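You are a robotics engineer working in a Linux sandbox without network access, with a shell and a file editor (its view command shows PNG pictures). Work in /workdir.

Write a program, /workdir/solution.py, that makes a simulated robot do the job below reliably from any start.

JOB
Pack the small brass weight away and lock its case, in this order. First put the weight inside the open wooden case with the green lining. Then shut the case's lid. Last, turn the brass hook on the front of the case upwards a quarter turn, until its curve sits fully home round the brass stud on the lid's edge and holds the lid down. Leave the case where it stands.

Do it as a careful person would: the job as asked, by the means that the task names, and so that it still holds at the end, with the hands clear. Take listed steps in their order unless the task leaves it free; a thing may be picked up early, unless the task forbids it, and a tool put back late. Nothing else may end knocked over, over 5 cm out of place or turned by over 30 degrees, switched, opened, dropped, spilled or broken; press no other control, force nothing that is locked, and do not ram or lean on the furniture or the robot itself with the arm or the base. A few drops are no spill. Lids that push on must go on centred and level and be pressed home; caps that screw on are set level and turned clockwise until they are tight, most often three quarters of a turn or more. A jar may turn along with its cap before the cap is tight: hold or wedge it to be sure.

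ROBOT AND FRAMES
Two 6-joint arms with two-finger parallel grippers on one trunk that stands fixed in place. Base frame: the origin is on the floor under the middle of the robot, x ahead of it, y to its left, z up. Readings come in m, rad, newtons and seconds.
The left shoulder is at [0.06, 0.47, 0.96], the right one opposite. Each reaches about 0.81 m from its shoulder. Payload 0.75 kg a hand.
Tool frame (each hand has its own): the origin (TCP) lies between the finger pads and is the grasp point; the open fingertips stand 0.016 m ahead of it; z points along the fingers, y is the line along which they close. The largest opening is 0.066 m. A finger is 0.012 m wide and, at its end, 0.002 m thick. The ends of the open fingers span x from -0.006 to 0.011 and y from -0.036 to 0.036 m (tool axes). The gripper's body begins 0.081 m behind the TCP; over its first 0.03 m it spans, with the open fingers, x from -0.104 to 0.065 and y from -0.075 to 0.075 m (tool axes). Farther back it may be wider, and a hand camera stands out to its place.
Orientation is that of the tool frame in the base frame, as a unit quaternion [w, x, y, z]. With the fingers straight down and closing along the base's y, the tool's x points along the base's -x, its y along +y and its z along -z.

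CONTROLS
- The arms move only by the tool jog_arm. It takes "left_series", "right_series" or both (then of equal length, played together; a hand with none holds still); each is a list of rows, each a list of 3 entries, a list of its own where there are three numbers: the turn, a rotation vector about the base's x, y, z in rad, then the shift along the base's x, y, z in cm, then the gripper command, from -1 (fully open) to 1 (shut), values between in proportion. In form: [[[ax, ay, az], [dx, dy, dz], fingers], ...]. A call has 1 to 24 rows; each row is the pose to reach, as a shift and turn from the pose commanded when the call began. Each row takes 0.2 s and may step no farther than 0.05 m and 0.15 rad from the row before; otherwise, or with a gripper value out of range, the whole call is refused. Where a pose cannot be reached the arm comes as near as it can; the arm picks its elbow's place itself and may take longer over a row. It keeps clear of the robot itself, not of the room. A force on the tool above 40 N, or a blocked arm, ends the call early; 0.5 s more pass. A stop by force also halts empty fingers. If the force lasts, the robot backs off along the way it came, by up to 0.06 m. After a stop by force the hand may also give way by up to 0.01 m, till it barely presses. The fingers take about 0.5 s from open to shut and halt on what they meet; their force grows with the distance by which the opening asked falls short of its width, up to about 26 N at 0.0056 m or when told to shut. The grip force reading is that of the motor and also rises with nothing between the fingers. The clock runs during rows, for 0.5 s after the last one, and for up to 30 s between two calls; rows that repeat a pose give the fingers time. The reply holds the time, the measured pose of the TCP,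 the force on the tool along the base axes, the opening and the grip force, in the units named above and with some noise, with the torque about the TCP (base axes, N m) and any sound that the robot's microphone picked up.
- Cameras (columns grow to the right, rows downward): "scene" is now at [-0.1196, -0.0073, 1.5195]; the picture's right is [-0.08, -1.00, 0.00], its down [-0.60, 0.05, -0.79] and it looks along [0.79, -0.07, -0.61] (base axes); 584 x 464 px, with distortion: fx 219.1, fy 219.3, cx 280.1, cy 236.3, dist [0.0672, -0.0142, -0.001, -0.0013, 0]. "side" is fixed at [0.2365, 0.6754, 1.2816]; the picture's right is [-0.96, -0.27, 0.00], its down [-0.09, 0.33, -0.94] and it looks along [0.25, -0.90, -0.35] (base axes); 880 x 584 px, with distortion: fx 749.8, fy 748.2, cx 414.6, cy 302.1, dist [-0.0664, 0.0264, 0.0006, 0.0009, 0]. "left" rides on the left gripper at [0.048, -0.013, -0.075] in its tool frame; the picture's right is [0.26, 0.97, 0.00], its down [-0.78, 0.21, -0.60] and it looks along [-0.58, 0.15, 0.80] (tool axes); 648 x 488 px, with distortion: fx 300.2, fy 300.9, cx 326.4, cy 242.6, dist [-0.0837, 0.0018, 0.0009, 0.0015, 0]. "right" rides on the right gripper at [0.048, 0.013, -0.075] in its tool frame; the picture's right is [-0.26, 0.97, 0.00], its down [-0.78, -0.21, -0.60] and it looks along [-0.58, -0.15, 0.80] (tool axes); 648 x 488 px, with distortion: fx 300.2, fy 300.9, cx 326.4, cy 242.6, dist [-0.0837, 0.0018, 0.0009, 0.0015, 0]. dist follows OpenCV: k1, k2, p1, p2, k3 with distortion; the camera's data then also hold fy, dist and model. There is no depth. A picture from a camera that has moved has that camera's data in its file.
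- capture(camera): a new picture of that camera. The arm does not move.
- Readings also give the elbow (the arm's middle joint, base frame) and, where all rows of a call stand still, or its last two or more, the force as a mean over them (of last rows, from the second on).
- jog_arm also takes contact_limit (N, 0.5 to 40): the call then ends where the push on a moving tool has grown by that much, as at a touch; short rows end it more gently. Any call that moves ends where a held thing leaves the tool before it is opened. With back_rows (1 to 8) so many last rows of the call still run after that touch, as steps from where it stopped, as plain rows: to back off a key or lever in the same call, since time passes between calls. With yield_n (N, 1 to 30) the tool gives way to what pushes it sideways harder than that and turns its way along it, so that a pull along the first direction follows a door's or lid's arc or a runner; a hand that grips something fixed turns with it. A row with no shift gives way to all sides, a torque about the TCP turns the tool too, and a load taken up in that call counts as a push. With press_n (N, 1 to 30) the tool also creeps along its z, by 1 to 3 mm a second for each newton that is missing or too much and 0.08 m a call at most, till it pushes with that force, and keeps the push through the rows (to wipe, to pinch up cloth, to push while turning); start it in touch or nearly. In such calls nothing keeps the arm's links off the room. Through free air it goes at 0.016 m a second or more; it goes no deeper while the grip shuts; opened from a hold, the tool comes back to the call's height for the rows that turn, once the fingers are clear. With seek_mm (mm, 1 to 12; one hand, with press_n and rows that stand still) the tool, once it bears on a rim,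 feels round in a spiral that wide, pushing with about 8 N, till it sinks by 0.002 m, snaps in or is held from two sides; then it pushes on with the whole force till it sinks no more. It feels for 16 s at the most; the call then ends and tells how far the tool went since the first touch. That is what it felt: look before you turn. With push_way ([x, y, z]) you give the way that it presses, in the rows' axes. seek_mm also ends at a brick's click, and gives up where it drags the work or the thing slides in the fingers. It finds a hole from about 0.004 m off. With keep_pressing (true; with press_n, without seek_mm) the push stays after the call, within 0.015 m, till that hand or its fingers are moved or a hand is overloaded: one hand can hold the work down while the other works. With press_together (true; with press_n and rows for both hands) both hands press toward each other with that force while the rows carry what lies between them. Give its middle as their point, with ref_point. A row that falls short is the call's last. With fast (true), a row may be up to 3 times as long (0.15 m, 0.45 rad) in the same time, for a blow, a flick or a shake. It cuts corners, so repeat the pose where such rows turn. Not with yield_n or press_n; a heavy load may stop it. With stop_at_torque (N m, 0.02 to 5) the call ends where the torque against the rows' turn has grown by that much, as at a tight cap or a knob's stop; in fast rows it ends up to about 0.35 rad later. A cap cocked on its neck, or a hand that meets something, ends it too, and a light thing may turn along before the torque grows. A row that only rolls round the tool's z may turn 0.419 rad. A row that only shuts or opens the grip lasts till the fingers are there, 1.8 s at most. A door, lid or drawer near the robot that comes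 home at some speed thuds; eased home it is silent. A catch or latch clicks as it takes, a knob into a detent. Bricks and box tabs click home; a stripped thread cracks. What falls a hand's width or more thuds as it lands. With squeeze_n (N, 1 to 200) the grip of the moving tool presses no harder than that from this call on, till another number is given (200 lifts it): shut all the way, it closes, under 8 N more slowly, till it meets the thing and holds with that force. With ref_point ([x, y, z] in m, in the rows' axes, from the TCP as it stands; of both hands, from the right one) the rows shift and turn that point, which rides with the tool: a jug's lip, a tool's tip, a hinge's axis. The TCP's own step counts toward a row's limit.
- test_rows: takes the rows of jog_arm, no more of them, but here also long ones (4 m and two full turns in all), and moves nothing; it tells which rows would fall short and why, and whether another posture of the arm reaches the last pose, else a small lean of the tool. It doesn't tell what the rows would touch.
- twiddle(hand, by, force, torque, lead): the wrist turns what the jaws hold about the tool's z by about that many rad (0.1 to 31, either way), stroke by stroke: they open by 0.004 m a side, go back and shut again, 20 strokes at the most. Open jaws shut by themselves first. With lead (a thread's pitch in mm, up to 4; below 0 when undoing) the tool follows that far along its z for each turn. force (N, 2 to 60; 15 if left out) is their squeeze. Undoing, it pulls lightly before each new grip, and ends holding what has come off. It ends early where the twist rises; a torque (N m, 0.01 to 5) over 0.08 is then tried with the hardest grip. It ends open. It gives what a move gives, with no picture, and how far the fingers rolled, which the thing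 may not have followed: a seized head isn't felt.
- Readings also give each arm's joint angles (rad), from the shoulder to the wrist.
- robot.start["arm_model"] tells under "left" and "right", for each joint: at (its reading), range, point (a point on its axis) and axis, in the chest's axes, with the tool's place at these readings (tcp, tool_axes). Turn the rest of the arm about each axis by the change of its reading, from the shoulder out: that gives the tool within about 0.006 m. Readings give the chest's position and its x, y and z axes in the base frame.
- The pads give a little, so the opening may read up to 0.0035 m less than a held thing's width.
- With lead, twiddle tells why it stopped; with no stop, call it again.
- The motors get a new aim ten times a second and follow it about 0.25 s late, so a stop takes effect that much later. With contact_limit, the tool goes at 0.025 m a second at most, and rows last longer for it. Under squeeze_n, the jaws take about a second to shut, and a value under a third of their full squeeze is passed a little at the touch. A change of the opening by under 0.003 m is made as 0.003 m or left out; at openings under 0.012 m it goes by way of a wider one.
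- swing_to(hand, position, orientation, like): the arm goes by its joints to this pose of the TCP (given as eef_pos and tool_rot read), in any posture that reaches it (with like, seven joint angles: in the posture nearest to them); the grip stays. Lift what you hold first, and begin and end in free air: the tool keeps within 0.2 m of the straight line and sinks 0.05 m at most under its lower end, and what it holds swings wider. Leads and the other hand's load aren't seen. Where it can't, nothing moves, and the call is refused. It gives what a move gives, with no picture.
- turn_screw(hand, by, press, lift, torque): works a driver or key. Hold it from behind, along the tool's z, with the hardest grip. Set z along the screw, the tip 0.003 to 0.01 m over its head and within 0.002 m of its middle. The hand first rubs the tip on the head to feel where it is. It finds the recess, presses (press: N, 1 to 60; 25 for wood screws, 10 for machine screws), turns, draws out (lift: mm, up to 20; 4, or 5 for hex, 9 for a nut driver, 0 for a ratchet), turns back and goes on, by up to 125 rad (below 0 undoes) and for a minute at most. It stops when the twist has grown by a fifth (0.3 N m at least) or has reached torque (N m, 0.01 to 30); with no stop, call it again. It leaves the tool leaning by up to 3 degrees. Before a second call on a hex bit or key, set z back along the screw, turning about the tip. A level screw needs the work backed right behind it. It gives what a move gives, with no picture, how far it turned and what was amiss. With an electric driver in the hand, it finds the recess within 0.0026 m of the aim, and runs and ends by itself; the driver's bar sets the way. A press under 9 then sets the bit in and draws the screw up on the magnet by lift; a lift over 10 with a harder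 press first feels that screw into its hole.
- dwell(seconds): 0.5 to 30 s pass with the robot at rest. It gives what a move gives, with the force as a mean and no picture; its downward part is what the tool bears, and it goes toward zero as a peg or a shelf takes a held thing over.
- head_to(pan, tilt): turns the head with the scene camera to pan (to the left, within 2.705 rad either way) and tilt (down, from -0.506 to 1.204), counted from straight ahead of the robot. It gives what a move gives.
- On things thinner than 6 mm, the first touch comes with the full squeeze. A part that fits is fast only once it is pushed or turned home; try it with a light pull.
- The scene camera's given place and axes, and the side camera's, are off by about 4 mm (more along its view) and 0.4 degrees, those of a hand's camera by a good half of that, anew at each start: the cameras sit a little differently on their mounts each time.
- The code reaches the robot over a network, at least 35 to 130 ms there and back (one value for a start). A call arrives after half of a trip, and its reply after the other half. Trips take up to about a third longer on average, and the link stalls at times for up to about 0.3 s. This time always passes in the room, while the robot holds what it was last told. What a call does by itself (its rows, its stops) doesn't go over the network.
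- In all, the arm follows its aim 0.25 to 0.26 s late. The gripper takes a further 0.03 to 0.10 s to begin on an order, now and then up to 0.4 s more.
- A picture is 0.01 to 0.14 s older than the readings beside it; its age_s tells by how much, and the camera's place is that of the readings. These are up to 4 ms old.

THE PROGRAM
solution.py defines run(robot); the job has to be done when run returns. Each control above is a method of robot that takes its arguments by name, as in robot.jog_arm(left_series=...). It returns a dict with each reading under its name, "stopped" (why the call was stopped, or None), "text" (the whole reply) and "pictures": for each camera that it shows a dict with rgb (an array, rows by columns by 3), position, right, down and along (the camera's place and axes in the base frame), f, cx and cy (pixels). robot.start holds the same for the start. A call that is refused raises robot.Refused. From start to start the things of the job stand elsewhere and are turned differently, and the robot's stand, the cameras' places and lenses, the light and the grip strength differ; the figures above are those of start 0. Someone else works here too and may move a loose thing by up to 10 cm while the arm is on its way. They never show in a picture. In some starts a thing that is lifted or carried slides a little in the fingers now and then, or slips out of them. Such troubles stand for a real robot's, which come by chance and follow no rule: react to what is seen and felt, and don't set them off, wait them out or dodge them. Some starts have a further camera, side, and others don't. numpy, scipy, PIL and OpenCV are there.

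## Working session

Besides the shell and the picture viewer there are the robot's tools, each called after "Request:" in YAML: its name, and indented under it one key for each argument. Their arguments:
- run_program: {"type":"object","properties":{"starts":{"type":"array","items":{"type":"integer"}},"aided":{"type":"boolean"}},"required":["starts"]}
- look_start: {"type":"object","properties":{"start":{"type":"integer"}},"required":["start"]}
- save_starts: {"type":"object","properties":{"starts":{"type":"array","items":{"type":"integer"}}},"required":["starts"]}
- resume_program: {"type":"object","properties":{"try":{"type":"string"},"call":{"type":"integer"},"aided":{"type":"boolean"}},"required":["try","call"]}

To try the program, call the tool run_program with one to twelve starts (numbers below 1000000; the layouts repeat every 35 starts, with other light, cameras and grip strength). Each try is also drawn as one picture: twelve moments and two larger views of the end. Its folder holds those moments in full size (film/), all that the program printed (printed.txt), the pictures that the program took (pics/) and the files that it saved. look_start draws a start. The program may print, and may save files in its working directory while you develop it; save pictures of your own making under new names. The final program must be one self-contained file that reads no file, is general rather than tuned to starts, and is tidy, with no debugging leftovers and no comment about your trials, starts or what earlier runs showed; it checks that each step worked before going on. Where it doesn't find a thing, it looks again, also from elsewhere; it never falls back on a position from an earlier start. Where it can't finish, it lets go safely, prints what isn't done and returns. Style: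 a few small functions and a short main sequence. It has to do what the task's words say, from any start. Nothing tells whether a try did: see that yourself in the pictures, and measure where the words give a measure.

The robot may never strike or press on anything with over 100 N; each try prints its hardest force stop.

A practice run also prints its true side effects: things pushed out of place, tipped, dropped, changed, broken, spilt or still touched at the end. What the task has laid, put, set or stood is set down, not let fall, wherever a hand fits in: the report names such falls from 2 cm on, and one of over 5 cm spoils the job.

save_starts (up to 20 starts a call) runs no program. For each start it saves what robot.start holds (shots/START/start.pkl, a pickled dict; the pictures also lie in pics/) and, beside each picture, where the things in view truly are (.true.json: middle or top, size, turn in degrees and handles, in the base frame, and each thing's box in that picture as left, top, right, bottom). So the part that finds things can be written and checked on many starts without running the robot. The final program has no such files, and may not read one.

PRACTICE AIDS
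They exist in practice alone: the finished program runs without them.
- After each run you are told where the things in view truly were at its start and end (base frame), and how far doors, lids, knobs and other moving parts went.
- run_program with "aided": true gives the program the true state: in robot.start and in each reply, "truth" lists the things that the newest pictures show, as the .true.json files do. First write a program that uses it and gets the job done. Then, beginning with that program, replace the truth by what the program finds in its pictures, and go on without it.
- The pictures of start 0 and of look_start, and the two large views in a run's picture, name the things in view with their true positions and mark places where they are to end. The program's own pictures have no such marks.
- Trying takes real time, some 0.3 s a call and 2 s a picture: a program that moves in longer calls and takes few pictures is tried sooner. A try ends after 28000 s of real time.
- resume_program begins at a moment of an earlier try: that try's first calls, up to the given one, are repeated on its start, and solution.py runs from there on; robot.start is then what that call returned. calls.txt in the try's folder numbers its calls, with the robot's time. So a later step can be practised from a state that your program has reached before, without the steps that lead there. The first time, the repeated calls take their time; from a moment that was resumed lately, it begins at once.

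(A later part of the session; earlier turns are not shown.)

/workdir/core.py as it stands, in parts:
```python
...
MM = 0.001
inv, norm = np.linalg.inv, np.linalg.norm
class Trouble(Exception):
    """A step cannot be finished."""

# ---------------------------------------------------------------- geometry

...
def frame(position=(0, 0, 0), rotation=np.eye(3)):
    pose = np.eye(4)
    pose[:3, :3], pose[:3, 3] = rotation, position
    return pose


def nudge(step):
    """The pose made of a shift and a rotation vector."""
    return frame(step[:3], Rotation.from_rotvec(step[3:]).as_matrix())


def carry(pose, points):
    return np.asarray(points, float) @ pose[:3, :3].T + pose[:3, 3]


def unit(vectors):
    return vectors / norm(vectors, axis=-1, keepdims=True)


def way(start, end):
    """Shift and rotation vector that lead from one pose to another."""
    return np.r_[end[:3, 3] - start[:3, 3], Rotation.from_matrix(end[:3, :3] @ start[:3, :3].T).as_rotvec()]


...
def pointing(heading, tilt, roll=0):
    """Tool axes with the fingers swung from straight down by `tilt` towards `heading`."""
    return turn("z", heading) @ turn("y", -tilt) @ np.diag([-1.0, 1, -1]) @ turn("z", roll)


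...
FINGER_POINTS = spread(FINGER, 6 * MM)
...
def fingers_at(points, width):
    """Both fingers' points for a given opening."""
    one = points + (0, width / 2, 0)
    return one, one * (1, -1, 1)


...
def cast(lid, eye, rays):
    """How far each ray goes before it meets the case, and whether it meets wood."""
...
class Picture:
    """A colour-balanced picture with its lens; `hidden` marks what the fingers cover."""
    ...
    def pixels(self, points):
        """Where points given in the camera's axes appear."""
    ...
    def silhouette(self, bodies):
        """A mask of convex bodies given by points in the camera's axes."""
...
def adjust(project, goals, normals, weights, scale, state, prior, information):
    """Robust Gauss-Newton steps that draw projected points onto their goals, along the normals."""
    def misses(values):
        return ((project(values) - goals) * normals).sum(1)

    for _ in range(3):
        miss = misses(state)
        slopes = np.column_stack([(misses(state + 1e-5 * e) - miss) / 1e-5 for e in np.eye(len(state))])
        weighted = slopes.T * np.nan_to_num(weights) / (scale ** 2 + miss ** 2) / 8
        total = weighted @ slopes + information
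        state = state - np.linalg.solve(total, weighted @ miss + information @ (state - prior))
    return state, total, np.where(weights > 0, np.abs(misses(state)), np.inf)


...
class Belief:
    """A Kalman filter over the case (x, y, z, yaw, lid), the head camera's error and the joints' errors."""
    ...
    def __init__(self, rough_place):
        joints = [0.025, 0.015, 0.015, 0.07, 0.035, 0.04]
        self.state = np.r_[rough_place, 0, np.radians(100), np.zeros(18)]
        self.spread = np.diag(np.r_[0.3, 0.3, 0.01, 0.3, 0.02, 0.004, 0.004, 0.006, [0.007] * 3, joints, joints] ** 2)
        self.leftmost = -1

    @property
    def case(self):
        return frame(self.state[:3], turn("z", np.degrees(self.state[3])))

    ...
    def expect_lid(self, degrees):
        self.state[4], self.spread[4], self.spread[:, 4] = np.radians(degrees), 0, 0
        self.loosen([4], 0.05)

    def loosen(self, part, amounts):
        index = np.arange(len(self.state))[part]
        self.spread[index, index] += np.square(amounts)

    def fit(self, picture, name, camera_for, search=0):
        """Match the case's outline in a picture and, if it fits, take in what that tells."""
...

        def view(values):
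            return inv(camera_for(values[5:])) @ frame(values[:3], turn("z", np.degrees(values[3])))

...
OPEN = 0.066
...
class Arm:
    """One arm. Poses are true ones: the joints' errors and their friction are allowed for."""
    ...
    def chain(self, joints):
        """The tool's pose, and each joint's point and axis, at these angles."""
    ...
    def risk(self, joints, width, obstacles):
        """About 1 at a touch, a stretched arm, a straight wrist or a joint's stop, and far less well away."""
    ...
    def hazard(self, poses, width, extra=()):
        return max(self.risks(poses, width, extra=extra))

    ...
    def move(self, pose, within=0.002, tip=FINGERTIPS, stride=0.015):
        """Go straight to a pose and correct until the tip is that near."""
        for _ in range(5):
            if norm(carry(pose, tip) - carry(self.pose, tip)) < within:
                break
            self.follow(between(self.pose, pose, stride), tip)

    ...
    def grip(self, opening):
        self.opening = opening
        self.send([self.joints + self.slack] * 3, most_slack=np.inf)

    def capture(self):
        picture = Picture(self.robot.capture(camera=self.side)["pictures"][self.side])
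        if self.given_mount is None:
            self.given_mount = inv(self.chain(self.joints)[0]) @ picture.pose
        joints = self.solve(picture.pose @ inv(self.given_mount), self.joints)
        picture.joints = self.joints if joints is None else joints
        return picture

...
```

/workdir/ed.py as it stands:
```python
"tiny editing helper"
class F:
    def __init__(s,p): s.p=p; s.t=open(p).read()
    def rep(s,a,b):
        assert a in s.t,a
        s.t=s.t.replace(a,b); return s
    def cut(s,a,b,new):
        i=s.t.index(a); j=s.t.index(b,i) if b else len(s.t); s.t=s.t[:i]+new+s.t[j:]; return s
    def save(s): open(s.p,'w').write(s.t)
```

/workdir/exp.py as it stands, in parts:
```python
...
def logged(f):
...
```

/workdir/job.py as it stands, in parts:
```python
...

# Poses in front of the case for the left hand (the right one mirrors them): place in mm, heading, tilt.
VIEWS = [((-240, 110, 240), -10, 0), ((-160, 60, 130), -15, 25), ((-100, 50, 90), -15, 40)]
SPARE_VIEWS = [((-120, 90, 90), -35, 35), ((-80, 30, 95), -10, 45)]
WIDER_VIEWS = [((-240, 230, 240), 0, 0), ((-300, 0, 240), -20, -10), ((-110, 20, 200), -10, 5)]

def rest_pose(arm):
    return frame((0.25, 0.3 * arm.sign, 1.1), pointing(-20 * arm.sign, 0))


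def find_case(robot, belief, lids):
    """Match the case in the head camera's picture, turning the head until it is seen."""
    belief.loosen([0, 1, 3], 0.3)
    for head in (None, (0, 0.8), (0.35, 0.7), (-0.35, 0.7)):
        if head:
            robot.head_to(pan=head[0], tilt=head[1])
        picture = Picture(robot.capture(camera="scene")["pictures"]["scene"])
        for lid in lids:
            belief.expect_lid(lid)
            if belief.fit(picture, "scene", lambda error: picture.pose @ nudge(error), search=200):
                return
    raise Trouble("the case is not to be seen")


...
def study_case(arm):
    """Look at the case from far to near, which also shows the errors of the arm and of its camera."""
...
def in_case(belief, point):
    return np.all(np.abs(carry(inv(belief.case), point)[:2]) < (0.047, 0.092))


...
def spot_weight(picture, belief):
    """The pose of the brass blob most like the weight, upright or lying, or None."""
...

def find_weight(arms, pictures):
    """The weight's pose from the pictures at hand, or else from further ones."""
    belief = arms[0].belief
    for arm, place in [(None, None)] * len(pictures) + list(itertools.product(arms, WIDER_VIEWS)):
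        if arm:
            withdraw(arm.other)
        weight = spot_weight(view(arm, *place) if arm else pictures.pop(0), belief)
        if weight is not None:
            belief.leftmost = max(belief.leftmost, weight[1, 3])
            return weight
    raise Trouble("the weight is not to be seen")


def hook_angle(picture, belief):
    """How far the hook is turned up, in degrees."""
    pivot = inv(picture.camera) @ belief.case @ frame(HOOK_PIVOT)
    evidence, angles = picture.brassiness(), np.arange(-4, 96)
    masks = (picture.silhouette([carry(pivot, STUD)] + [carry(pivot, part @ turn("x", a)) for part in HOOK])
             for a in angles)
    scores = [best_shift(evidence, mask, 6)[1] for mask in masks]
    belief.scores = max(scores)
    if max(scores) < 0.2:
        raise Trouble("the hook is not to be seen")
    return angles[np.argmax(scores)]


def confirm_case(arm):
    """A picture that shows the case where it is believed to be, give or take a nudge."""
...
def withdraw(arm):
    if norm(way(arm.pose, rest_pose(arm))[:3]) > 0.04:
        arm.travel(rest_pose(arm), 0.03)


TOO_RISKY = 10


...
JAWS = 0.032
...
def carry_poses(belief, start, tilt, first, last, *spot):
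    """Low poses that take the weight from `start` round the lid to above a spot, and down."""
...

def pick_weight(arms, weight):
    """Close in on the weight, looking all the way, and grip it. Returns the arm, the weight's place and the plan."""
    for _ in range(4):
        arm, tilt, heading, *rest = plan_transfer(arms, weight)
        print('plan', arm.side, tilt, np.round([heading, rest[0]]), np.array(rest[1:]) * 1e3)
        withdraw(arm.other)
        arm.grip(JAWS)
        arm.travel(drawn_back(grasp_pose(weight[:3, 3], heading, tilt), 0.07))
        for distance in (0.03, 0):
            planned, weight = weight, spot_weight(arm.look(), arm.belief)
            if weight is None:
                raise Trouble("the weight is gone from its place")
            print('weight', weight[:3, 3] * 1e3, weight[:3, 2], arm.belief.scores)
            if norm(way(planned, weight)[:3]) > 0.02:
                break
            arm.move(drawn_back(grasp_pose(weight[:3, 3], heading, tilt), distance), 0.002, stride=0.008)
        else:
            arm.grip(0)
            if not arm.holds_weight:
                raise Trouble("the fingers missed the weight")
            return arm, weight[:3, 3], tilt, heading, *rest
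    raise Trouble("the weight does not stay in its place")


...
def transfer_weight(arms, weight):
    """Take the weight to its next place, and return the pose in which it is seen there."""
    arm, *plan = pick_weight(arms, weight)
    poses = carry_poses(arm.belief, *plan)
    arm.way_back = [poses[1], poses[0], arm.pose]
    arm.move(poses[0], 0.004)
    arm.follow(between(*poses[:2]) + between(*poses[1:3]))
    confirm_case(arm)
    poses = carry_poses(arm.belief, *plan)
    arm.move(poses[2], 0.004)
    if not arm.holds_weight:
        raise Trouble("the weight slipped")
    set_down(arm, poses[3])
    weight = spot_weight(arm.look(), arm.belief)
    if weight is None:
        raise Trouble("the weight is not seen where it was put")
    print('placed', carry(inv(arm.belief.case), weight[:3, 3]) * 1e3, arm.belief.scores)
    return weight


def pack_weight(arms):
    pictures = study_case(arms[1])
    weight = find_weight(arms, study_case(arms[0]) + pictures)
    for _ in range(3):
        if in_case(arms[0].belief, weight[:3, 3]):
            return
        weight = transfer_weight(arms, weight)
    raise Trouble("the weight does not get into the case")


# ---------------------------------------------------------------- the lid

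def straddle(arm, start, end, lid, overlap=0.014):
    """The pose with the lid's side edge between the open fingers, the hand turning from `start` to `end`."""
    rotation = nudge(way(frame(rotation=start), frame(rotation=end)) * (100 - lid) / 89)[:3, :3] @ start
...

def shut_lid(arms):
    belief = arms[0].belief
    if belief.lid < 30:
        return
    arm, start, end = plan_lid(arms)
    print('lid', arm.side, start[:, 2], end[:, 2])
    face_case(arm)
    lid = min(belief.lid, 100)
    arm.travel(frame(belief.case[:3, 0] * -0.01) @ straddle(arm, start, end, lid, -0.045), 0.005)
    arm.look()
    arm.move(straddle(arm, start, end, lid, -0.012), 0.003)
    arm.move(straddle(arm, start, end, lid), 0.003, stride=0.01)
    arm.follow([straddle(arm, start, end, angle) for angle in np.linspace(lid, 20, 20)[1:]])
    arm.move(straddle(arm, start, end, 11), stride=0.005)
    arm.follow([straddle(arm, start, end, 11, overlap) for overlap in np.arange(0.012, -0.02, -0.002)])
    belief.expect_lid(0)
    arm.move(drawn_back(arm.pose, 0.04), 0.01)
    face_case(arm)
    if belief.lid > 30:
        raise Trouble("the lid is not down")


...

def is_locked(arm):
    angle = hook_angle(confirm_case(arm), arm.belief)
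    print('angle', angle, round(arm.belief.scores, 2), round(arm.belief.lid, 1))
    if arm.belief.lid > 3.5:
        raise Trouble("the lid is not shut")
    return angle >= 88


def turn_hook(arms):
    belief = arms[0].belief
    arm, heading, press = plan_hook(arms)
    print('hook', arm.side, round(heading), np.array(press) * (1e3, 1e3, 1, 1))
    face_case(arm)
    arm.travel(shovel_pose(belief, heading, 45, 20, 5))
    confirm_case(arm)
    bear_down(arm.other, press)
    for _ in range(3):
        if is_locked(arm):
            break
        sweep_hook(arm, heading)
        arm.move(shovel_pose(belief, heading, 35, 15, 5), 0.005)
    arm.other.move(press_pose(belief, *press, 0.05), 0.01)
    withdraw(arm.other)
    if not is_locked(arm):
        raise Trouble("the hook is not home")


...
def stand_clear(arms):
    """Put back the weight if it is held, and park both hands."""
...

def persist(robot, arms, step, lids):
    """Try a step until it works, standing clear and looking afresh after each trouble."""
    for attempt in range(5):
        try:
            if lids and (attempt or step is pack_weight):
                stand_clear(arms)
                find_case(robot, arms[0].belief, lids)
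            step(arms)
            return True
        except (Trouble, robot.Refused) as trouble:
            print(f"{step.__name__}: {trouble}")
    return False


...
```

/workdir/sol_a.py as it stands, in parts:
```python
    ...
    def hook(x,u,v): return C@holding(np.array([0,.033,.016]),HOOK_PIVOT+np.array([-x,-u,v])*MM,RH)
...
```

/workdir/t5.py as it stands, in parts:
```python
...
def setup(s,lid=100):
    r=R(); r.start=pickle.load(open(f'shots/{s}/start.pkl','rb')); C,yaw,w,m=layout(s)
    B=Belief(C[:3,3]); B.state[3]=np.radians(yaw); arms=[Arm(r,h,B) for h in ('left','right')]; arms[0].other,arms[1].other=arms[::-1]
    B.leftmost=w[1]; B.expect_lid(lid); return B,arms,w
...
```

```bash
cd /workdir && cat > t8.py <<'E'
"coverage of search views"
from t5 import *
import job,multiprocessing as mp
ins=np.array([(x,y,14.5) for x in(-39,-30,-10,15,39) for y in np.linspace(-84,84,7)])*MM
out=np.array([(x,y,7) for x in(-200,-150,-110,-80,-65,-30,10,50) for y in(-170,-130,-110,-70,-30,10,50,90,110,130,170,210,260) if x<-60 or abs(y)>105])*MM
P=np.vstack([ins,out])
CAND=job.VIEWS+job.WIDER_VIEWS+[((x,y,z),h,t) for x,y,z in[(-10,40,130),(-30,20,130),(-20,0,130),(-20,60,150),(-40,0,150),(-30,-20,120),(-10,20,110)] for h in(-35,-50,-65) for t in(15,30)]
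def one(s):
    B,arms,w=setup(s); res=np.zeros((len(CAND),2,len(P)),bool); risk=np.zeros((len(CAND),2))
    for j,arm in enumerate(arms):
        pic=Picture(arm.robot.start['pictures'][arm.side]); mount=inv(arm.pose)@pic.pose
        hid=cv2.dilate(pic.silhouette([carry(inv(mount),f) for f in fingers_at(FINGER_POINTS,OPEN)]),np.ones((25,25),np.uint8))
        for i,(place,h,t) in enumerate(CAND):
            pose=B.case@frame(np.multiply(place,(MM,arm.sign*MM,MM)),pointing(arm.sign*h,t)); inw=unit((rest_pose(arm)-pose)[:3,3]*(1,1,0))
            sh=min(np.arange(0,.16,.03),key=lambda s:arm.hazard([frame(s*inw)@pose],OPEN)+s); pose=frame(sh*inw)@pose; risk[i,j]=arm.hazard([pose],OPEN)
            cam=inv(B.case)@pose@mount; q=carry(inv(cam),P); px=np.round(pic.pixels(q)).astype(int)
            ok=(q[:,2]>0)&(px>12).all(1)&(px<(636,476)).all(1); px[~ok]=0
            res[i,j]=ok&(hid[px[:,1],px[:,0]]==0)&(cast(100,cam[:3,3],P-(0,0,.002)-cam[:3,3])[0]>.99)
    return res,risk,carry(B.case,P)
if __name__=='__main__':
    R_=mp.Pool(2).map(one,range(0,35,2)); res=np.array([r[0] for r in R_]); risk=np.array([r[1] for r in R_]); pickle.dump((res,risk,[r[2] for r in R_]),open('v/cov.pkl','wb'))
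    n=len(ins); cov=res.any(2); base=cov[:,:3].any(1); print('base',base[:,:n].mean().round(2),base[:,n:].mean().round(2))
    for i,c in enumerate(CAND[3:],3):
        t=base|cov[:,i]; print(c,f'in {t[:,:n].mean():.2f} min {t[:,:n].mean(1).min():.2f} out {t[:,n:].mean():.2f} risk max {risk[:,i].max():.1f}')
E
OMP_NUM_THREADS=1 python3 t8.py
```

```text
base 0.58 0.98
((-240, 230, 240), 0, 0) in 0.58 min 0.51 out 1.00 risk max 0.0
((-300, 0, 240), -20, -10) in 0.60 min 0.60 out 0.98 risk max 10050.4
((-110, 20, 200), -10, 5) in 0.62 min 0.57 out 1.00 risk max 10361.9
((-10, 40, 130), -35, 15) in 0.75 min 0.54 out 0.98 risk max 10195.4
((-10, 40, 130), -35, 30) in 0.75 min 0.60 out 0.98 risk max 1.1
((-10, 40, 130), -50, 15) in 0.76 min 0.60 out 0.98 risk max 10209.3
((-10, 40, 130), -50, 30) in 0.83 min 0.74 out 0.98 risk max 1.7
((-10, 40, 130), -65, 15) in 0.85 min 0.77 out 0.98 risk max 10281.1
((-10, 40, 130), -65, 30) in 0.89 min 0.77 out 0.98 risk max 1.4
((-30, 20, 130), -35, 15) in 0.68 min 0.57 out 0.98 risk max 10163.9
((-30, 20, 130), -35, 30) in 0.70 min 0.57 out 0.98 risk max 0.6
((-30, 20, 130), -50, 15) in 0.76 min 0.60 out 0.98 risk max 10170.6
((-30, 20, 130), -50, 30) in 0.74 min 0.60 out 0.98 risk max 0.8
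((-30, 20, 130), -65, 15) in 0.80 min 0.60 out 0.99 risk max 10235.5
((-30, 20, 130), -65, 30) in 0.86 min 0.77 out 0.99 risk max 0.8
((-20, 0, 130), -35, 15) in 0.69 min 0.60 out 0.98 risk max 10487.5
((-20, 0, 130), -35, 30) in 0.72 min 0.57 out 0.98 risk max 1.1
((-20, 0, 130), -50, 15) in 0.71 min 0.60 out 0.98 risk max 10491.9
((-20, 0, 130), -50, 30) in 0.78 min 0.60 out 0.98 risk max 1.1
((-20, 0, 130), -65, 15) in 0.79 min 0.60 out 0.98 risk max 10554.8
((-20, 0, 130), -65, 30) in 0.83 min 0.74 out 0.99 risk max 2.6
((-20, 60, 150), -35, 15) in 0.76 min 0.54 out 0.98 risk max 10002.0
((-20, 60, 150), -35, 30) in 0.76 min 0.71 out 0.98 risk max 1.1
((-20, 60, 150), -50, 15) in 0.78 min 0.60 out 0.98 risk max 10018.2
((-20, 60, 150), -50, 30) in 0.89 min 0.74 out 0.98 risk max 1.6
((-20, 60, 150), -65, 15) in 0.84 min 0.77 out 0.99 risk max 10091.3
((-20, 60, 150), -65, 30) in 0.91 min 0.77 out 0.98 risk max 3.4
((-40, 0, 150), -35, 15) in 0.69 min 0.60 out 0.98 risk max 10379.0
((-40, 0, 150), -35, 30) in 0.70 min 0.60 out 0.98 risk max 0.6
((-40, 0, 150), -50, 15) in 0.71 min 0.60 out 0.98 risk max 10380.1
((-40, 0, 150), -50, 30) in 0.74 min 0.60 out 0.98 risk max 0.6
((-40, 0, 150), -65, 15) in 0.75 min 0.60 out 0.98 risk max 10439.0
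((-40, 0, 150), -65, 30) in 0.79 min 0.60 out 0.99 risk max 1.0
((-30, -20, 120), -35, 15) in 0.66 min 0.60 out 0.98 risk max 10535.2
((-30, -20, 120), -35, 30) in 0.65 min 0.60 out 0.98 risk max 1.4
((-30, -20, 120), -50, 15) in 0.69 min 0.60 out 0.98 risk max 10534.1
((-30, -20, 120), -50, 30) in 0.70 min 0.60 out 0.98 risk max 1.3
((-30, -20, 120), -65, 15) in 0.72 min 0.60 out 0.98 risk max 10592.0
((-30, -20, 120), -65, 30) in 0.76 min 0.60 out 0.99 risk max 3.3
((-10, 20, 110), -35, 15) in 0.73 min 0.57 out 0.98 risk max 10289.3
((-10, 20, 110), -35, 30) in 0.74 min 0.60 out 0.98 risk max 1.1
((-10, 20, 110), -50, 15) in 0.72 min 0.60 out 0.98 risk max 10299.3
((-10, 20, 110), -50, 30) in 0.78 min 0.60 out 0.98 risk max 1.2
((-10, 20, 110), -65, 15) in 0.82 min 0.60 out 0.98 risk max 10368.1
((-10, 20, 110), -65, 30) in 0.83 min 0.74 out 0.98 risk max 1.2
```

```bash
cd /workdir && sed -i 's/^CAND=.*/CAND=job.VIEWS+job.WIDER_VIEWS[:1]+[((x,y,z),h,t) for x in(-40,-20) for y in(20,60,100) for z in(110,140) for h in(-65,-80) for t in(28,38)]+[((-260,0,200),-20,10),((-200,0,200),-30,10),((-130,170,170),0,15)]/; s/range(0,35,2)/range(35)/' t8.py && cat >> t8.py <<'E'
    ok=[i for i in range(3,len(CAND)) if risk[:,i].max()<1.2]
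    best=sorted(((base|cov[:,i]|cov[:,j])[:,:n].mean(),(base|cov[:,i]|cov[:,j])[:,:n].mean(1).min(),CAND[i],CAND[j]) for i,j in itertools.combinations(ok,2))[-6:]
    for b in best: print(b)
E
OMP_NUM_THREADS=1 python3 t8.py | grep -vE "risk max (1[0-9]+|[2-9])"
```

```text
base 0.58 0.98
((-240, 230, 240), 0, 0) in 0.58 min 0.49 out 1.00 risk max 0.0
((-40, 20, 110), -65, 28) in 0.76 min 0.60 out 0.99 risk max 0.9
((-40, 20, 110), -65, 38) in 0.75 min 0.60 out 0.99 risk max 0.7
((-40, 20, 110), -80, 28) in 0.85 min 0.57 out 0.99 risk max 1.1
((-40, 20, 110), -80, 38) in 0.87 min 0.74 out 0.99 risk max 0.8
((-40, 20, 140), -65, 28) in 0.81 min 0.60 out 0.99 risk max 0.8
((-40, 20, 140), -65, 38) in 0.74 min 0.69 out 0.98 risk max 0.5
((-40, 20, 140), -80, 28) in 0.85 min 0.74 out 0.99 risk max 1.8
((-40, 20, 140), -80, 38) in 0.86 min 0.71 out 0.99 risk max 0.5
((-40, 60, 110), -65, 28) in 0.75 min 0.54 out 0.99 risk max 1.5
((-40, 60, 110), -65, 38) in 0.75 min 0.54 out 0.98 risk max 1.1
((-40, 60, 110), -80, 28) in 0.87 min 0.49 out 0.99 risk max 1.9
((-40, 60, 110), -80, 38) in 0.88 min 0.49 out 0.99 risk max 1.3
((-40, 60, 140), -65, 28) in 0.88 min 0.77 out 0.99 risk max 1.5
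((-40, 60, 140), -65, 38) in 0.76 min 0.54 out 0.98 risk max 0.9
((-40, 60, 140), -80, 28) in 0.91 min 0.77 out 0.99 risk max 1.6
((-40, 60, 140), -80, 38) in 0.88 min 0.51 out 0.99 risk max 1.1
((-20, 20, 110), -65, 28) in 0.80 min 0.60 out 0.98 risk max 1.1
((-20, 20, 110), -65, 38) in 0.87 min 0.74 out 0.98 risk max 1.1
((-20, 20, 110), -80, 38) in 0.91 min 0.74 out 0.99 risk max 1.3
((-20, 20, 140), -65, 38) in 0.85 min 0.71 out 0.98 risk max 0.8
((-20, 20, 140), -80, 38) in 0.89 min 0.74 out 0.99 risk max 1.2
((-20, 60, 110), -80, 28) in 0.89 min 0.49 out 0.99 risk max 1.8
((-20, 60, 140), -65, 38) in 0.90 min 0.60 out 0.98 risk max 1.6
((-20, 60, 140), -80, 28) in 0.92 min 0.77 out 0.99 risk max 1.7
((-130, 170, 170), 0, 15) in 0.58 min 0.49 out 1.00 risk max 0.0
(np.float64(0.9183673469387755), np.float64(0.7142857142857143), ((-40, 20, 140), -80, 38), ((-40, 60, 140), -80, 38))
(np.float64(0.9224489795918367), np.float64(0.7714285714285715), ((-40, 20, 140), -65, 28), ((-40, 60, 140), -80, 38))
(np.float64(0.923265306122449), np.float64(0.7428571428571429), ((-40, 20, 110), -80, 38), ((-40, 60, 140), -80, 38))
(np.float64(0.926530612244898), np.float64(0.7714285714285715), ((-40, 60, 140), -80, 38), ((-20, 20, 110), -65, 38))
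(np.float64(0.926530612244898), np.float64(0.7714285714285715), ((-40, 60, 140), -80, 38), ((-20, 20, 140), -80, 38))
(np.float64(0.9281632653061225), np.float64(0.7428571428571429), ((-40, 20, 110), -80, 28), ((-40, 60, 140), -80, 38))
```

```bash
cd /workdir && for r in runs/015_* runs/017_* runs/018_* runs/019_*; do echo "$r $(grep ^hook $r/dbg.txt | cut -c6-14) $(grep ^sweep $r/dbg.txt | tail -4 | sed -E 's/sweep \([0-9, -]+\) hook ([-0-9.]+) tilt ([0-9]+) \[([^]]*)\].*/\1 (\3)/' | tr -s ' ' | tr '\n' '|')"; done | cut -c6-
```

```text
015_start13 left 5 [  27.0 ( 0.9 23.7 19.7)|5.4 ( 0.3 14.7 21.2)|-0.0 ( 2.8 12.4 17.9)|-0.0 ( 2.9 10.8 18.1)|
015_start15 right 4 [ 16.8 (-1.9 17.5 17. )|6.0 (-2.1 13.4 16.3)|-0.0 (-2.6 11. 16.7)|-0.0 (-2.7 10.8 18.1)|
015_start19 left 5 [  25.0 ( 0.5 22.4 19.1)|11.4 ( 0.5 16.1 20.9)|-0.0 ( 0.5 11.7 19.6)|-0.0 ( 0.9 7.8 17.5)|
015_start23 right 5 [ 11.4 (-0.4 17.6 18.8)|-0.0 (-0.6 12.7 19.8)|-0.0 (-2.6 10.1 17.2)|-0.0 (-2.6 10.1 17.1)|
015_start27 right 5 [ 19.4 (-1.5 20.1 17.5)|-0.0 (-2.2 12.5 21.2)|-0.0 (-3.2 8.5 20.6)|-0.0 (-3.1 8.5 20.5)|
015_start30 right 5 [ 24.7 (-0.9 21.6 16.3)|-0.0 (-1. 11.8 19. )|-0.0 (-1.5 10.5 18.3)|-0.0 (-1.8 7.4 18.1)|
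017_start12 right 5 [ 13.3 (-0.8 17.8 18.9)|-0.0 (-0.5 12.4 19.8)|-0.0 (-1.8 9.9 18.9)|-0.0 (-1.7 9.3 17.6)|
017_start16 right 0 [ 13.6 (-0.7 17.4 19.4)|-0.0 (-1.2 11.3 21.9)|-0.0 (-2.5 7.1 21. )|-0.0 (-2.8 4.3 20.4)|
017_start18 right 0 [ 10.5 (-0.6 17.2 18.2)|-0.0 (-0.5 13.1 19. )|-0.0 (-1.8 9.6 17.1)|-0.0 (-2.1 7.7 17.1)|
017_start4 right 2 [ 9.1 (-0.5 16. 22.1)|-0.0 ( 0. 11.5 21.4)|-0.0 (-1. 8. 17.5)|-0.0 (-1.2 7.6 17.5)|
017_start5 right 0 [ 5.3 (-0.8 16. 18.8)|-0.0 (-0.9 13.7 18.7)|-0.0 (-1.9 11.1 17.3)|-0.0 (-2.8 8.2 17.3)|
017_start7 left 4 [  23.5 (-0.1 22.7 20.3)|9.5 (-0.7 16.8 22.4)|-0.0 ( 0.6 10.9 19.9)|-0.0 ( 2. 8.8 17.6)|
017_start8 right 5 [ 22.8 (-1.2 20.5 16.5)|-0.0 (-1.4 12.6 20.3)|-0.0 (-1.6 12.1 19.7)|-0.0 (-1.8 8. 19.1)|
017_start9 right 5 [ 23.5 (-0.6 20.2 17.4)|2.1 (-0.2 11.3 19.2)|-0.0 (-0.8 8.4 17.7)|-0.0 (-1. 7.8 17.8)|
018_start11 right 0 [ 18.6 (-0.6 19.1 17.3)|-0.0 (-1. 11.5 21.3)|-0.0 (-3.2 7. 20.7)|-0.0 (-3.4 6.2 20.6)|
018_start14 right 5 [ 16.6 (-0.3 18.8 16.9)|-0.0 (-0.3 11.4 19.2)|-0.0 (-2.1 8.7 18.5)|-0.0 (-2.8 8.3 17.8)|
018_start17 right 1 [ 15.8 (-0.6 17.5 17.9)|-0.0 (-0.8 10.7 22.2)|-0.0 (-4.5 6.6 20.9)|-0.0 (-4. 7.2 20.1)|
018_start20 right 5 [ 19.1 (-0.1 18.6 18.4)|-0.0 (-0.7 10.3 19.3)|-0.0 (-1. 9.5 17.6)|-0.0 (-1.2 9.3 16.6)|
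018_start21 right 5 [ 4.6 (-2. 15.1 21.8)|-0.0 (-2.3 13. 20.5)|-0.0 (-2. 12.6 18.7)|-0.0 (-2.3 11. 17.6)|
018_start22 right 7 [ 22.0 (-0. 19.6 18. )|-0.0 ( 0.2 10.4 19.7)|-0.0 (-1. 7.1 18.5)|-0.0 (-1.1 7.2 18.6)|
018_start24 right 6 [ 11.7 (-1.3 16.6 23.3)|-0.0 (-0.9 11.1 21.2)|-0.0 (-1.5 10.1 18.4)|-0.0 (-2.2 8. 18.3)|
018_start6 right 0 [ 13.1 (-1.4 17.1 20. )|-0.0 (-1.4 11.9 20.2)|-0.0 (-2.6 8.9 19.6)|-0.0 (-2.6 8.9 19.6)|
019_start25 right 5 [ 13.4 (-0.2 17.2 20.1)|-0.0 (-0.4 11.6 19.8)|-0.0 (-1.1 9.5 16.9)|-0.0 (-1.4 5.9 16.9)|
019_start26 right 0 [ 12.9 (-0.8 17.1 19. )|-0.0 (-1. 12.2 20.7)|-0.0 (-2.5 9.8 16.5)|-0.0 (-2.4 9.8 16.1)|
019_start28 right 0 [ 15.2 (-0.2 17.8 18.5)|-0.0 (-0.7 11.8 21.1)|-0.0 (-1.5 9. 20.6)|-0.0 (-2.2 5.6 19.9)|
019_start29 right 5 [ 16.7 (-0.3 17.2 18.4)|-0.0 ( 0.1 10.2 19.3)|-0.0 (-0.8 8.9 19.1)|-0.0 (-1.8 6.8 19.1)|
019_start32 left 0 [  24.5 ( 0.2 23.6 20.3)|9.6 ( 0. 15.9 20.8)|-0.0 ( 0.7 12.4 14.9)|-0.0 ( 0.8 8. 16.3)|
019_start33 right 0 [ 9.7 (-0.6 16.8 19.9)|-0.0 (-1. 12.7 19.2)|-0.0 (-2.5 10. 18.2)|-0.0 (-3.2 7.8 18.9)|
019_start34 right 0 [ 12.1 (-0.3 17.1 18.9)|-0.0 (-1. 12. 18.9)|-0.0 (-2. 9.6 19. )|-0.0 (-2.1 7.1 17.9)|
```

```bash
cd /workdir && cp job.py job_020.py && cp core.py core_020.py && python3 - <<'E'
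from ed import F
j=F('job.py')
j.rep('''WIDER_VIEWS = [((-240, 230, 240), 0, 0), ((-300, 0, 240), -20, -10), ((-110, 20, 200), -10, 5)]''',
'''SEARCH_VIEWS = [((-40, 20, 140), -80, 38), ((-20, 20, 110), -65, 38), ((-130, 170, 170), 0, 15)]''')
j.rep('WIDER_VIEWS','SEARCH_VIEWS')
j.cut('def find_case(robot','def view(','''def find_case(arms):
    """With the hands out of the way, match the case in the head camera's picture, turning the head if need be."""
    stand_clear(arms)
    robot, belief = arms[0].robot, arms[0].belief
    lids = (belief.lid, 0, 100, 85, 70, 15)
    belief.loosen([0, 1, 3], 0.3)
    for head in (None, (0, 0.8), (0.35, 0.7), (-0.35, 0.7)):
        if head:
            robot.head_to(pan=head[0], tilt=head[1])
        picture = Picture(robot.capture(camera="scene")["pictures"]["scene"])
        for lid in lids:
            belief.expect_lid(lid)
            if belief.fit(picture, "scene", lambda error: picture.pose @ nudge(error), search=200):
                return
    raise Trouble("the case is not to be seen")


''')
j.cut('def find_weight(arms','def hook_angle','''def search_views(arms):
    """Further pictures: along the inside of the case from both ends, and of the counter beside it."""
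    for arm, place in itertools.product(arms, SEARCH_VIEWS):
        withdraw(arm.other)
        yield view(arm, *place)


def find_weight(arms, pictures):
    """The weight's pose from the pictures at hand, or else from further ones."""
    belief = arms[0].belief
    for picture in itertools.chain(pictures, search_views(arms)):
        weight = spot_weight(picture, belief)
        if weight is not None:
            belief.leftmost = max(belief.leftmost, weight[1, 3])
            return weight
    raise Trouble("the weight is not to be seen")


''')
j.rep('''TOO_RISKY = 10
''','''# ---------------------------------------------------------------- planning

TOO_RISKY = 10
''')
j.rep('''def pick_weight(arms, weight):
    """Close in on the weight, looking all the way, and grip it. Returns the arm, the weight's place and the plan."""''',
'''def approach_weight(arms, weight):
    """Bring the fingers round the weight, looking all the way. Returns the arm, the weight's place and the plan."""''')
j.rep('''            arm.grip(0)
            if not arm.holds_weight:
                raise Trouble("the fingers missed the weight")
''','')
j.rep('''    arm, *plan = pick_weight(arms, weight)
    poses = carry_poses(arm.belief, *plan)
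    arm.way_back = [poses[1], poses[0], arm.pose]
''','''    arm, *plan = approach_weight(arms, weight)
    poses = carry_poses(arm.belief, *plan)
    arm.way_back = [poses[1], poses[0], arm.pose]
    arm.grip(0)
    if not arm.holds_weight:
        raise Trouble("the fingers missed the weight")
    arm.belief.weight_lifted = True
''')
j.rep('''    arm.grip(JAWS)
    arm.move(frame((0, 0, 0.05)) @ pose, 0.008, stride=0.01)
''','''    arm.belief.weight_lifted = False
    arm.grip(JAWS)
    arm.move(frame((0, 0, 0.05)) @ pose, 0.008, stride=0.01)
''')
j.cut('def pack_weight','# ------','''def pack_weight(arms):
    """Put the weight in the case. If it has slipped in, try once to set it down properly."""
    belief = arms[0].belief
    pictures = study_case(arms[1])
    weight = find_weight(arms, study_case(arms[0]) + pictures)
    for _ in range(3):
        if in_case(belief, weight[:3, 3]) and not belief.weight_lifted:
            return
        belief.weight_lifted = False
        weight = transfer_weight(arms, weight)
    raise Trouble("the weight does not get into the case")


''')
j.rep('''def shut_lid(arms):
''','''def shut_lid(arms):
    """Take the lid's side edge between the open fingers, lower it, and draw the fingers out sideways."""
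''')
j.cut('def is_locked','def turn_hook','''def is_locked(arm, least_angle):
    """Whether a picture shows the hook turned up that far, with the lid shut."""
    angle = hook_angle(confirm_case(arm), arm.belief)
    print('angle', angle, round(arm.belief.scores, 2), round(arm.belief.lid, 1))
    if arm.belief.lid > 3.5:
        raise Trouble("the lid is not shut")
    return angle >= least_angle


''')
j.rep('''def turn_hook(arms):
''','''def turn_hook(arms):
    """One hand holds the lid down while the other turns the stiff hook."""
''')
j.rep('''    for _ in range(3):
        if is_locked(arm):''','''    for _ in range(2):
        if is_locked(arm, 88):''')
j.rep('if not is_locked(arm):','if not is_locked(arm, 85):')
j.cut('def persist',None,'''def persist(step, arms):
    """Try a step until it works, standing clear and looking afresh after each trouble."""
    for attempt in range(5):
        try:
            if attempt:
                find_case(arms)
            step(arms)
            return True
        except (Trouble, arms[0].robot.Refused) as trouble:
            print(f"{step.__name__}: {trouble}")
    return False


def run(robot):
    belief = Belief(SEARCH_FROM)
    left, right = arms = [Arm(robot, side, belief) for side in ("left", "right")]
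    left.other, right.other = right, left
    to_do = [find_case, pack_weight, shut_lid, turn_hook]
    while to_do and persist(to_do[0], arms):
        to_do.pop(0)
    persist(stand_clear, arms)
    print("Not done: " + ", ".join(step.__name__ for step in to_do) if to_do else "Done.")
''')
j.rep('''# Poses in front of the case for''','''SEARCH_FROM = (0.5, 0, 0.85)  # straight ahead at the counter's height

# Poses in front of the case for''')
j.save()
c=F('core.py')
c.rep('''        self.leftmost = -1
''','''        self.leftmost, self.weight_lifted = -1, False
''').save()
E
cat > droptest.py <<'E'
import sys; sys.path.insert(0,'/workdir')
from exp import *
import job, zlib
MODES=[0.5,0.6,0.7,0.8,0.9,'check']
def wrapped(robot):
    seed=zlib.crc32(robot.start['pictures']['scene']['rgb'].tobytes()); mode=MODES[seed%len(MODES)]; state={'done':False,'armed':False}
    print('MODE:',mode)
    class R:
        def __getattr__(s,n): return getattr(inner,n)
        def jog_arm(s,**k):
            if state['armed'] and not state['done']:
                (name,rows),=k.items(); state['done']=True
                m=int((len(rows)-3)*mode)
                for r in rows[m:m+2]: r[2]=0.0
            return inner.jog_arm(**k)
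    inner=robot._r; robot._r=R()
    follow=Arm.follow
    def f(self,poses,*a,**k):
        if self.holds_weight and len(poses)>5 and mode!='check' and abs(poses[-1][2,3]-poses[0][2,3])<0.01: state['armed']=True
        return follow(self,poses,*a,**k)
    Arm.follow=f
    cc=job.confirm_case
    def c(arm):
        if mode=='check' and arm.holds_weight and not state['done']: state['done']=True; raise Trouble('injected')
        return cc(arm)
    job.confirm_case=c
    job.shut_lid=lambda arms:None; job.turn_hook=lambda arms:None
    job.run(robot)
run=logged(wrapped)
E
cp droptest.py solution.py; python3 - <<'E'
import zlib,pickle
M=[0.5,0.6,0.7,0.8,0.9,'check']
print([(s,M[zlib.crc32(pickle.load(open(f'/workdir/shots/{s}/start.pkl','rb'))['pictures']['scene']['rgb'].tobytes())%6]) for s in range(35)])
E
```

```text
[(0, 0.7), (1, 0.7), (2, 0.9), (3, 0.8), (4, 0.5), (5, 0.8), (6, 0.5), (7, 0.8), (8, 'check'), (9, 0.6), (10, 0.5), (11, 0.7), (12, 0.7), (13, 0.9), (14, 0.5), (15, 'check'), (16, 'check'), (17, 0.7), (18, 0.6), (19, 0.7), (20, 0.5), (21, 'check'), (22, 0.9), (23, 0.7), (24, 0.5), (25, 'check'), (26, 0.7), (27, 0.7), (28, 0.8), (29, 0.8), (30, 0.7), (31, 'check'), (32, 0.9), (33, 0.6), (34, 0.5)]
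```

Request:
run_program:
  starts: [11,2,5,18,25,24]
  aided: true

```text
start 11: the program ran to its end; ended at 331 s after 106 calls; force stops 0; side effects: 20 gram weight was dropped, not set down; 20 gram weight was let fall 6 cm into its place; picture: runs/021_start11/film.png
truly, at the start (base frame, m): 20 gram weight middle [0.387, 0.081, 0.86], turned -38.0 degrees; weight case middle [0.476, -0.026, 0.872], turned -90.0 degrees; weight case lid middle [0.548, -0.026, 0.947], turned to 100.0 degrees (shut 0.0, open 100.0); weight case hook middle [0.417, -0.085, 0.873], turned to 90.0 degrees (shut 0.0, open 90.0); travelling microscope screw drum middle [0.554, 0.318, 1.12], turned to 0.0 degrees (shut 0.0, open 3600.0)
truly, at the end (base frame, m): 20 gram weight middle [0.449, 0.008, 0.868], turned -60.0 degrees; weight case middle [0.476, -0.026, 0.872], turned -90.0 degrees; weight case lid middle [0.548, -0.026, 0.947], turned to 100.0 degrees (shut 0.0, open 100.0); weight case hook middle [0.417, -0.085, 0.873], turned to 90.0 degrees (shut 0.0, open 90.0); travelling microscope screw drum middle [0.554, 0.318, 1.12], turned to 0.0 degrees (shut 0.0, open 3600.0)
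truly, parts that move: weight case lid turns from 0 (shut) to 100 (open) degrees: 100 at the start, 100 to 100 on the way, 100 at the end; weight case hook turns from 0 (shut) to 90 (open) degrees: 90 at the start, 90 to 90 on the way, 90 at the end; travelling microscope screw drum turns from 0 (shut) to 3600 (open) degrees: 0 at the start, 0 to 0 on the way, 0 at the end; microscope bench third top drawer slides from 0 (shut) to 370 (open) mm: 0 at the start, 0 to 0 on the way, 0 at the end; microscope bench third upper drawer slides from 0 (shut) to 370 (open) mm: 0 at the start, 0 to 0 on the way, 0 at the end
MODE: 0.7
pack_weight: the weight slipped
pack_weight: the weight is gone from its place
Done.

start 2: the program ran to its end; ended at 224 s after 82 calls; force stops 0; side effects: none; picture: runs/021_start2/film.png
truly, at the start (base frame, m): 20 gram weight middle [0.433, 0.162, 0.86], turned -112.0 degrees; weight case middle [0.508, -0.004, 0.872], turned -78.0 degrees; weight case lid middle [0.579, 0.01, 0.947], turned to 100.0 degrees (shut 0.0, open 100.0); weight case hook middle [0.462, -0.073, 0.873], turned to 90.0 degrees (shut 0.0, open 90.0); travelling microscope screw drum middle [0.554, 0.368, 1.12], turned to 0.0 degrees (shut 0.0, open 3600.0)
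truly, at the end (base frame, m): 20 gram weight middle [0.506, 0.018, 0.868], turned -170.0 degrees; weight case middle [0.509, -0.008, 0.872], turned -78.0 degrees; weight case lid middle [0.58, 0.007, 0.947], turned to 100.0 degrees (shut 0.0, open 100.0); weight case hook middle [0.464, -0.077, 0.873], turned to 90.0 degrees (shut 0.0, open 90.0); travelling microscope screw drum middle [0.554, 0.368, 1.12], turned to 0.0 degrees (shut 0.0, open 3600.0)
truly, parts that move: weight case lid turns from 0 (shut) to 100 (open) degrees: 100 at the start, 100 to 100 on the way, 100 at the end; weight case hook turns from 0 (shut) to 90 (open) degrees: 90 at the start, 90 to 90 on the way, 90 at the end; travelling microscope screw drum turns from 0 (shut) to 3600 (open) degrees: 0 at the start, 0 to 0 on the way, 0 at the end; microscope bench third top drawer slides from 0 (shut) to 370 (open) mm: 0 at the start, 0 to 0 on the way, 0 at the end; microscope bench third upper drawer slides from 0 (shut) to 370 (open) mm: 0 at the start, 0 to 0 on the way, 0 at the end; travelling microscope carriage slides from 0 (shut) to 50 (open) mm: 0 at the start, 0 to 0 on the way, 0 at the end
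MODE: 0.7
pack_weight: the weight slipped
Done.

start 5: the program ran to its end; ended at 329 s after 103 calls; force stops 0; side effects: 20 gram weight was dropped, not set down; 20 gram weight was let fall 5 cm into its place; picture: runs/021_start5/film.png
truly, at the start (base frame, m): 20 gram weight middle [0.396, 0.068, 0.86], turned 171.0 degrees; weight case middle [0.486, -0.033, 0.872], turned -82.0 degrees; weight case lid middle [0.558, -0.024, 0.947], turned to 100.0 degrees (shut 0.0, open 100.0); weight case hook middle [0.436, -0.099, 0.873], turned to 90.0 degrees (shut 0.0, open 90.0); travelling microscope screw drum middle [0.554, 0.318, 1.12], turned to 0.0 degrees (shut 0.0, open 3600.0)
truly, at the end (base frame, m): 20 gram weight middle [0.451, 0.013, 0.868], turned 164.0 degrees; weight case middle [0.486, -0.033, 0.872], turned -82.0 degrees; weight case lid middle [0.558, -0.024, 0.947], turned to 100.0 degrees (shut 0.0, open 100.0); weight case hook middle [0.436, -0.099, 0.873], turned to 90.0 degrees (shut 0.0, open 90.0); travelling microscope screw drum middle [0.554, 0.318, 1.12], turned to 0.0 degrees (shut 0.0, open 3600.0)
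truly, parts that move: weight case lid turns from 0 (shut) to 100 (open) degrees: 100 at the start, 100 to 100 on the way, 100 at the end; weight case hook turns from 0 (shut) to 90 (open) degrees: 90 at the start, 90 to 90 on the way, 90 at the end; travelling microscope screw drum turns from 0 (shut) to 3600 (open) degrees: 0 at the start, 0 to 0 on the way, 0 at the end; microscope bench third top drawer slides from 0 (shut) to 370 (open) mm: 0 at the start, 0 to 0 on the way, 0 at the end; microscope bench third upper drawer slides from 0 (shut) to 370 (open) mm: 0 at the start, 0 to 0 on the way, 0 at the end
MODE: 0.8
pack_weight: the weight slipped
pack_weight: the weight is gone from its place
Done.

start 18: the program ran to its end; ended at 228 s after 95 calls; force stops 4, the hardest at 40 N; side effects: none; picture: runs/021_start18/film.png
truly, at the start (base frame, m): 20 gram weight middle [0.453, 0.15, 0.86], turned -102.0 degrees; weight case middle [0.491, -0.07, 0.872], turned -94.0 degrees; weight case lid middle [0.563, -0.076, 0.947], turned to 100.0 degrees (shut 0.0, open 100.0); weight case hook middle [0.428, -0.124, 0.873], turned to 90.0 degrees (shut 0.0, open 90.0); travelling microscope screw drum middle [0.554, 0.368, 1.12], turned to 0.0 degrees (shut 0.0, open 3600.0)
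truly, at the end (base frame, m): 20 gram weight middle [0.498, -0.029, 0.868], turned -127.0 degrees; weight case middle [0.491, -0.07, 0.872], turned -94.0 degrees; weight case lid middle [0.563, -0.075, 0.947], turned to 100.0 degrees (shut 0.0, open 100.0); weight case hook middle [0.428, -0.124, 0.873], turned to 90.0 degrees (shut 0.0, open 90.0); travelling microscope screw drum middle [0.554, 0.368, 1.12], turned to 0.0 degrees (shut 0.0, open 3600.0)
truly, parts that move: weight case lid turns from 0 (shut) to 100 (open) degrees: 100 at the start, 100 to 100 on the way, 100 at the end; weight case hook turns from 0 (shut) to 90 (open) degrees: 90 at the start, 90 to 90 on the way, 90 at the end; travelling microscope screw drum turns from 0 (shut) to 3600 (open) degrees: 0 at the start, 0 to 0 on the way, 0 at the end; microscope bench third top drawer slides from 0 (shut) to 370 (open) mm: 0 at the start, 0 to 0 on the way, 0 at the end; microscope bench third upper drawer slides from 0 (shut) to 370 (open) mm: 0 at the start, 0 to 0 on the way, 0 at the end; travelling microscope carriage slides from 0 (shut) to 50 (open) mm: 0 at the start, 0 to 0 on the way, 0 at the end
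MODE: check
pack_weight: injected
stand_clear: the left arm stopped short: stopped in row 3 (left hand): the force on the tool passed its limit at 40 N (the readings are from after the
stand_clear: the left arm stopped short: stopped in row 4 (left hand): the force on the tool passed its limit at 40 N (the readings are from after the
stand_clear: the left arm stopped short: stopped in row 5 (left hand): the force on the tool passed its limit at 40 N (the readings are from after the
stand_clear: the left arm stopped short: stopped in row 5 (left hand): the force on the tool passed its limit at 40 N (the readings are from after the
Done.

start 25: the program ran to its end; ended at 227 s after 89 calls; force stops 0; side effects: none; picture: runs/021_start25/film.png
truly, at the start (base frame, m): 20 gram weight middle [0.41, 0.126, 0.86], turned -29.0 degrees; weight case middle [0.527, -0.04, 0.872], turned -100.0 degrees; weight case lid middle [0.598, -0.053, 0.947], turned to 100.0 degrees (shut 0.0, open 100.0); weight case hook middle [0.459, -0.087, 0.873], turned to 90.0 degrees (shut 0.0, open 90.0); travelling microscope screw drum middle [0.554, 0.368, 1.12], turned to 0.0 degrees (shut 0.0, open 3600.0)
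truly, at the end (base frame, m): 20 gram weight middle [0.555, -0.006, 0.868], turned -32.0 degrees; weight case middle [0.527, -0.04, 0.872], turned -100.0 degrees; weight case lid middle [0.598, -0.053, 0.947], turned to 100.0 degrees (shut 0.0, open 100.0); weight case hook middle [0.459, -0.087, 0.873], turned to 90.0 degrees (shut 0.0, open 90.0); travelling microscope screw drum middle [0.554, 0.368, 1.12], turned to 0.0 degrees (shut 0.0, open 3600.0)
truly, parts that move: weight case lid turns from 0 (shut) to 100 (open) degrees: 100 at the start, 100 to 100 on the way, 100 at the end; weight case hook turns from 0 (shut) to 90 (open) degrees: 90 at the start, 90 to 90 on the way, 90 at the end; travelling microscope screw drum turns from 0 (shut) to 3600 (open) degrees: 0 at the start, 0 to 0 on the way, 0 at the end; microscope bench third top drawer slides from 0 (shut) to 370 (open) mm: 0 at the start, 0 to 0 on the way, 0 at the end; microscope bench third upper drawer slides from 0 (shut) to 370 (open) mm: 0 at the start, 0 to 0 on the way, 0 at the end
MODE: check
pack_weight: injected
Done.

start 24: the program ran to its end; ended at 226 s after 82 calls; force stops 0; side effects: none; picture: runs/021_start24/film.png
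truly, at the start (base frame, m): 20 gram weight middle [0.471, 0.197, 0.86], turned 54.0 degrees; weight case middle [0.55, 0.1, 0.872], turned -90.0 degrees; weight case lid middle [0.622, 0.1, 0.947], turned to 100.0 degrees (shut 0.0, open 100.0); weight case hook middle [0.491, 0.042, 0.873], turned to 90.0 degrees (shut 0.0, open 90.0); travelling microscope screw drum middle [0.554, 0.418, 1.12], turned to 0.0 degrees (shut 0.0, open 3600.0)
truly, at the end (base frame, m): 20 gram weight middle [0.566, 0.106, 0.865], turned -90.0 degrees; weight case middle [0.55, 0.1, 0.872], turned -90.0 degrees; weight case lid middle [0.622, 0.1, 0.947], turned to 100.0 degrees (shut 0.0, open 100.0); weight case hook middle [0.491, 0.042, 0.873], turned to 90.0 degrees (shut 0.0, open 90.0); travelling microscope screw drum middle [0.554, 0.418, 1.12], turned to 0.0 degrees (shut 0.0, open 3600.0)
truly, parts that move: weight case lid turns from 0 (shut) to 100 (open) degrees: 100 at the start, 100 to 100 on the way, 100 at the end; weight case hook turns from 0 (shut) to 90 (open) degrees: 90 at the start, 90 to 90 on the way, 90 at the end; travelling microscope screw drum turns from 0 (shut) to 3600 (open) degrees: 0 at the start, 0 to 0 on the way, 0 at the end; microscope bench third top drawer slides from 0 (shut) to 370 (open) mm: 0 at the start, 0 to 0 on the way, 0 at the end; microscope bench third upper drawer slides from 0 (shut) to 370 (open) mm: 0 at the start, 0 to 0 on the way, 0 at the end; travelling microscope carriage slides from 0 (shut) to 50 (open) mm: 0 at the start, 0 to 0 on the way, 0 at the end
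MODE: 0.5
pack_weight: the weight slipped
Done.
```

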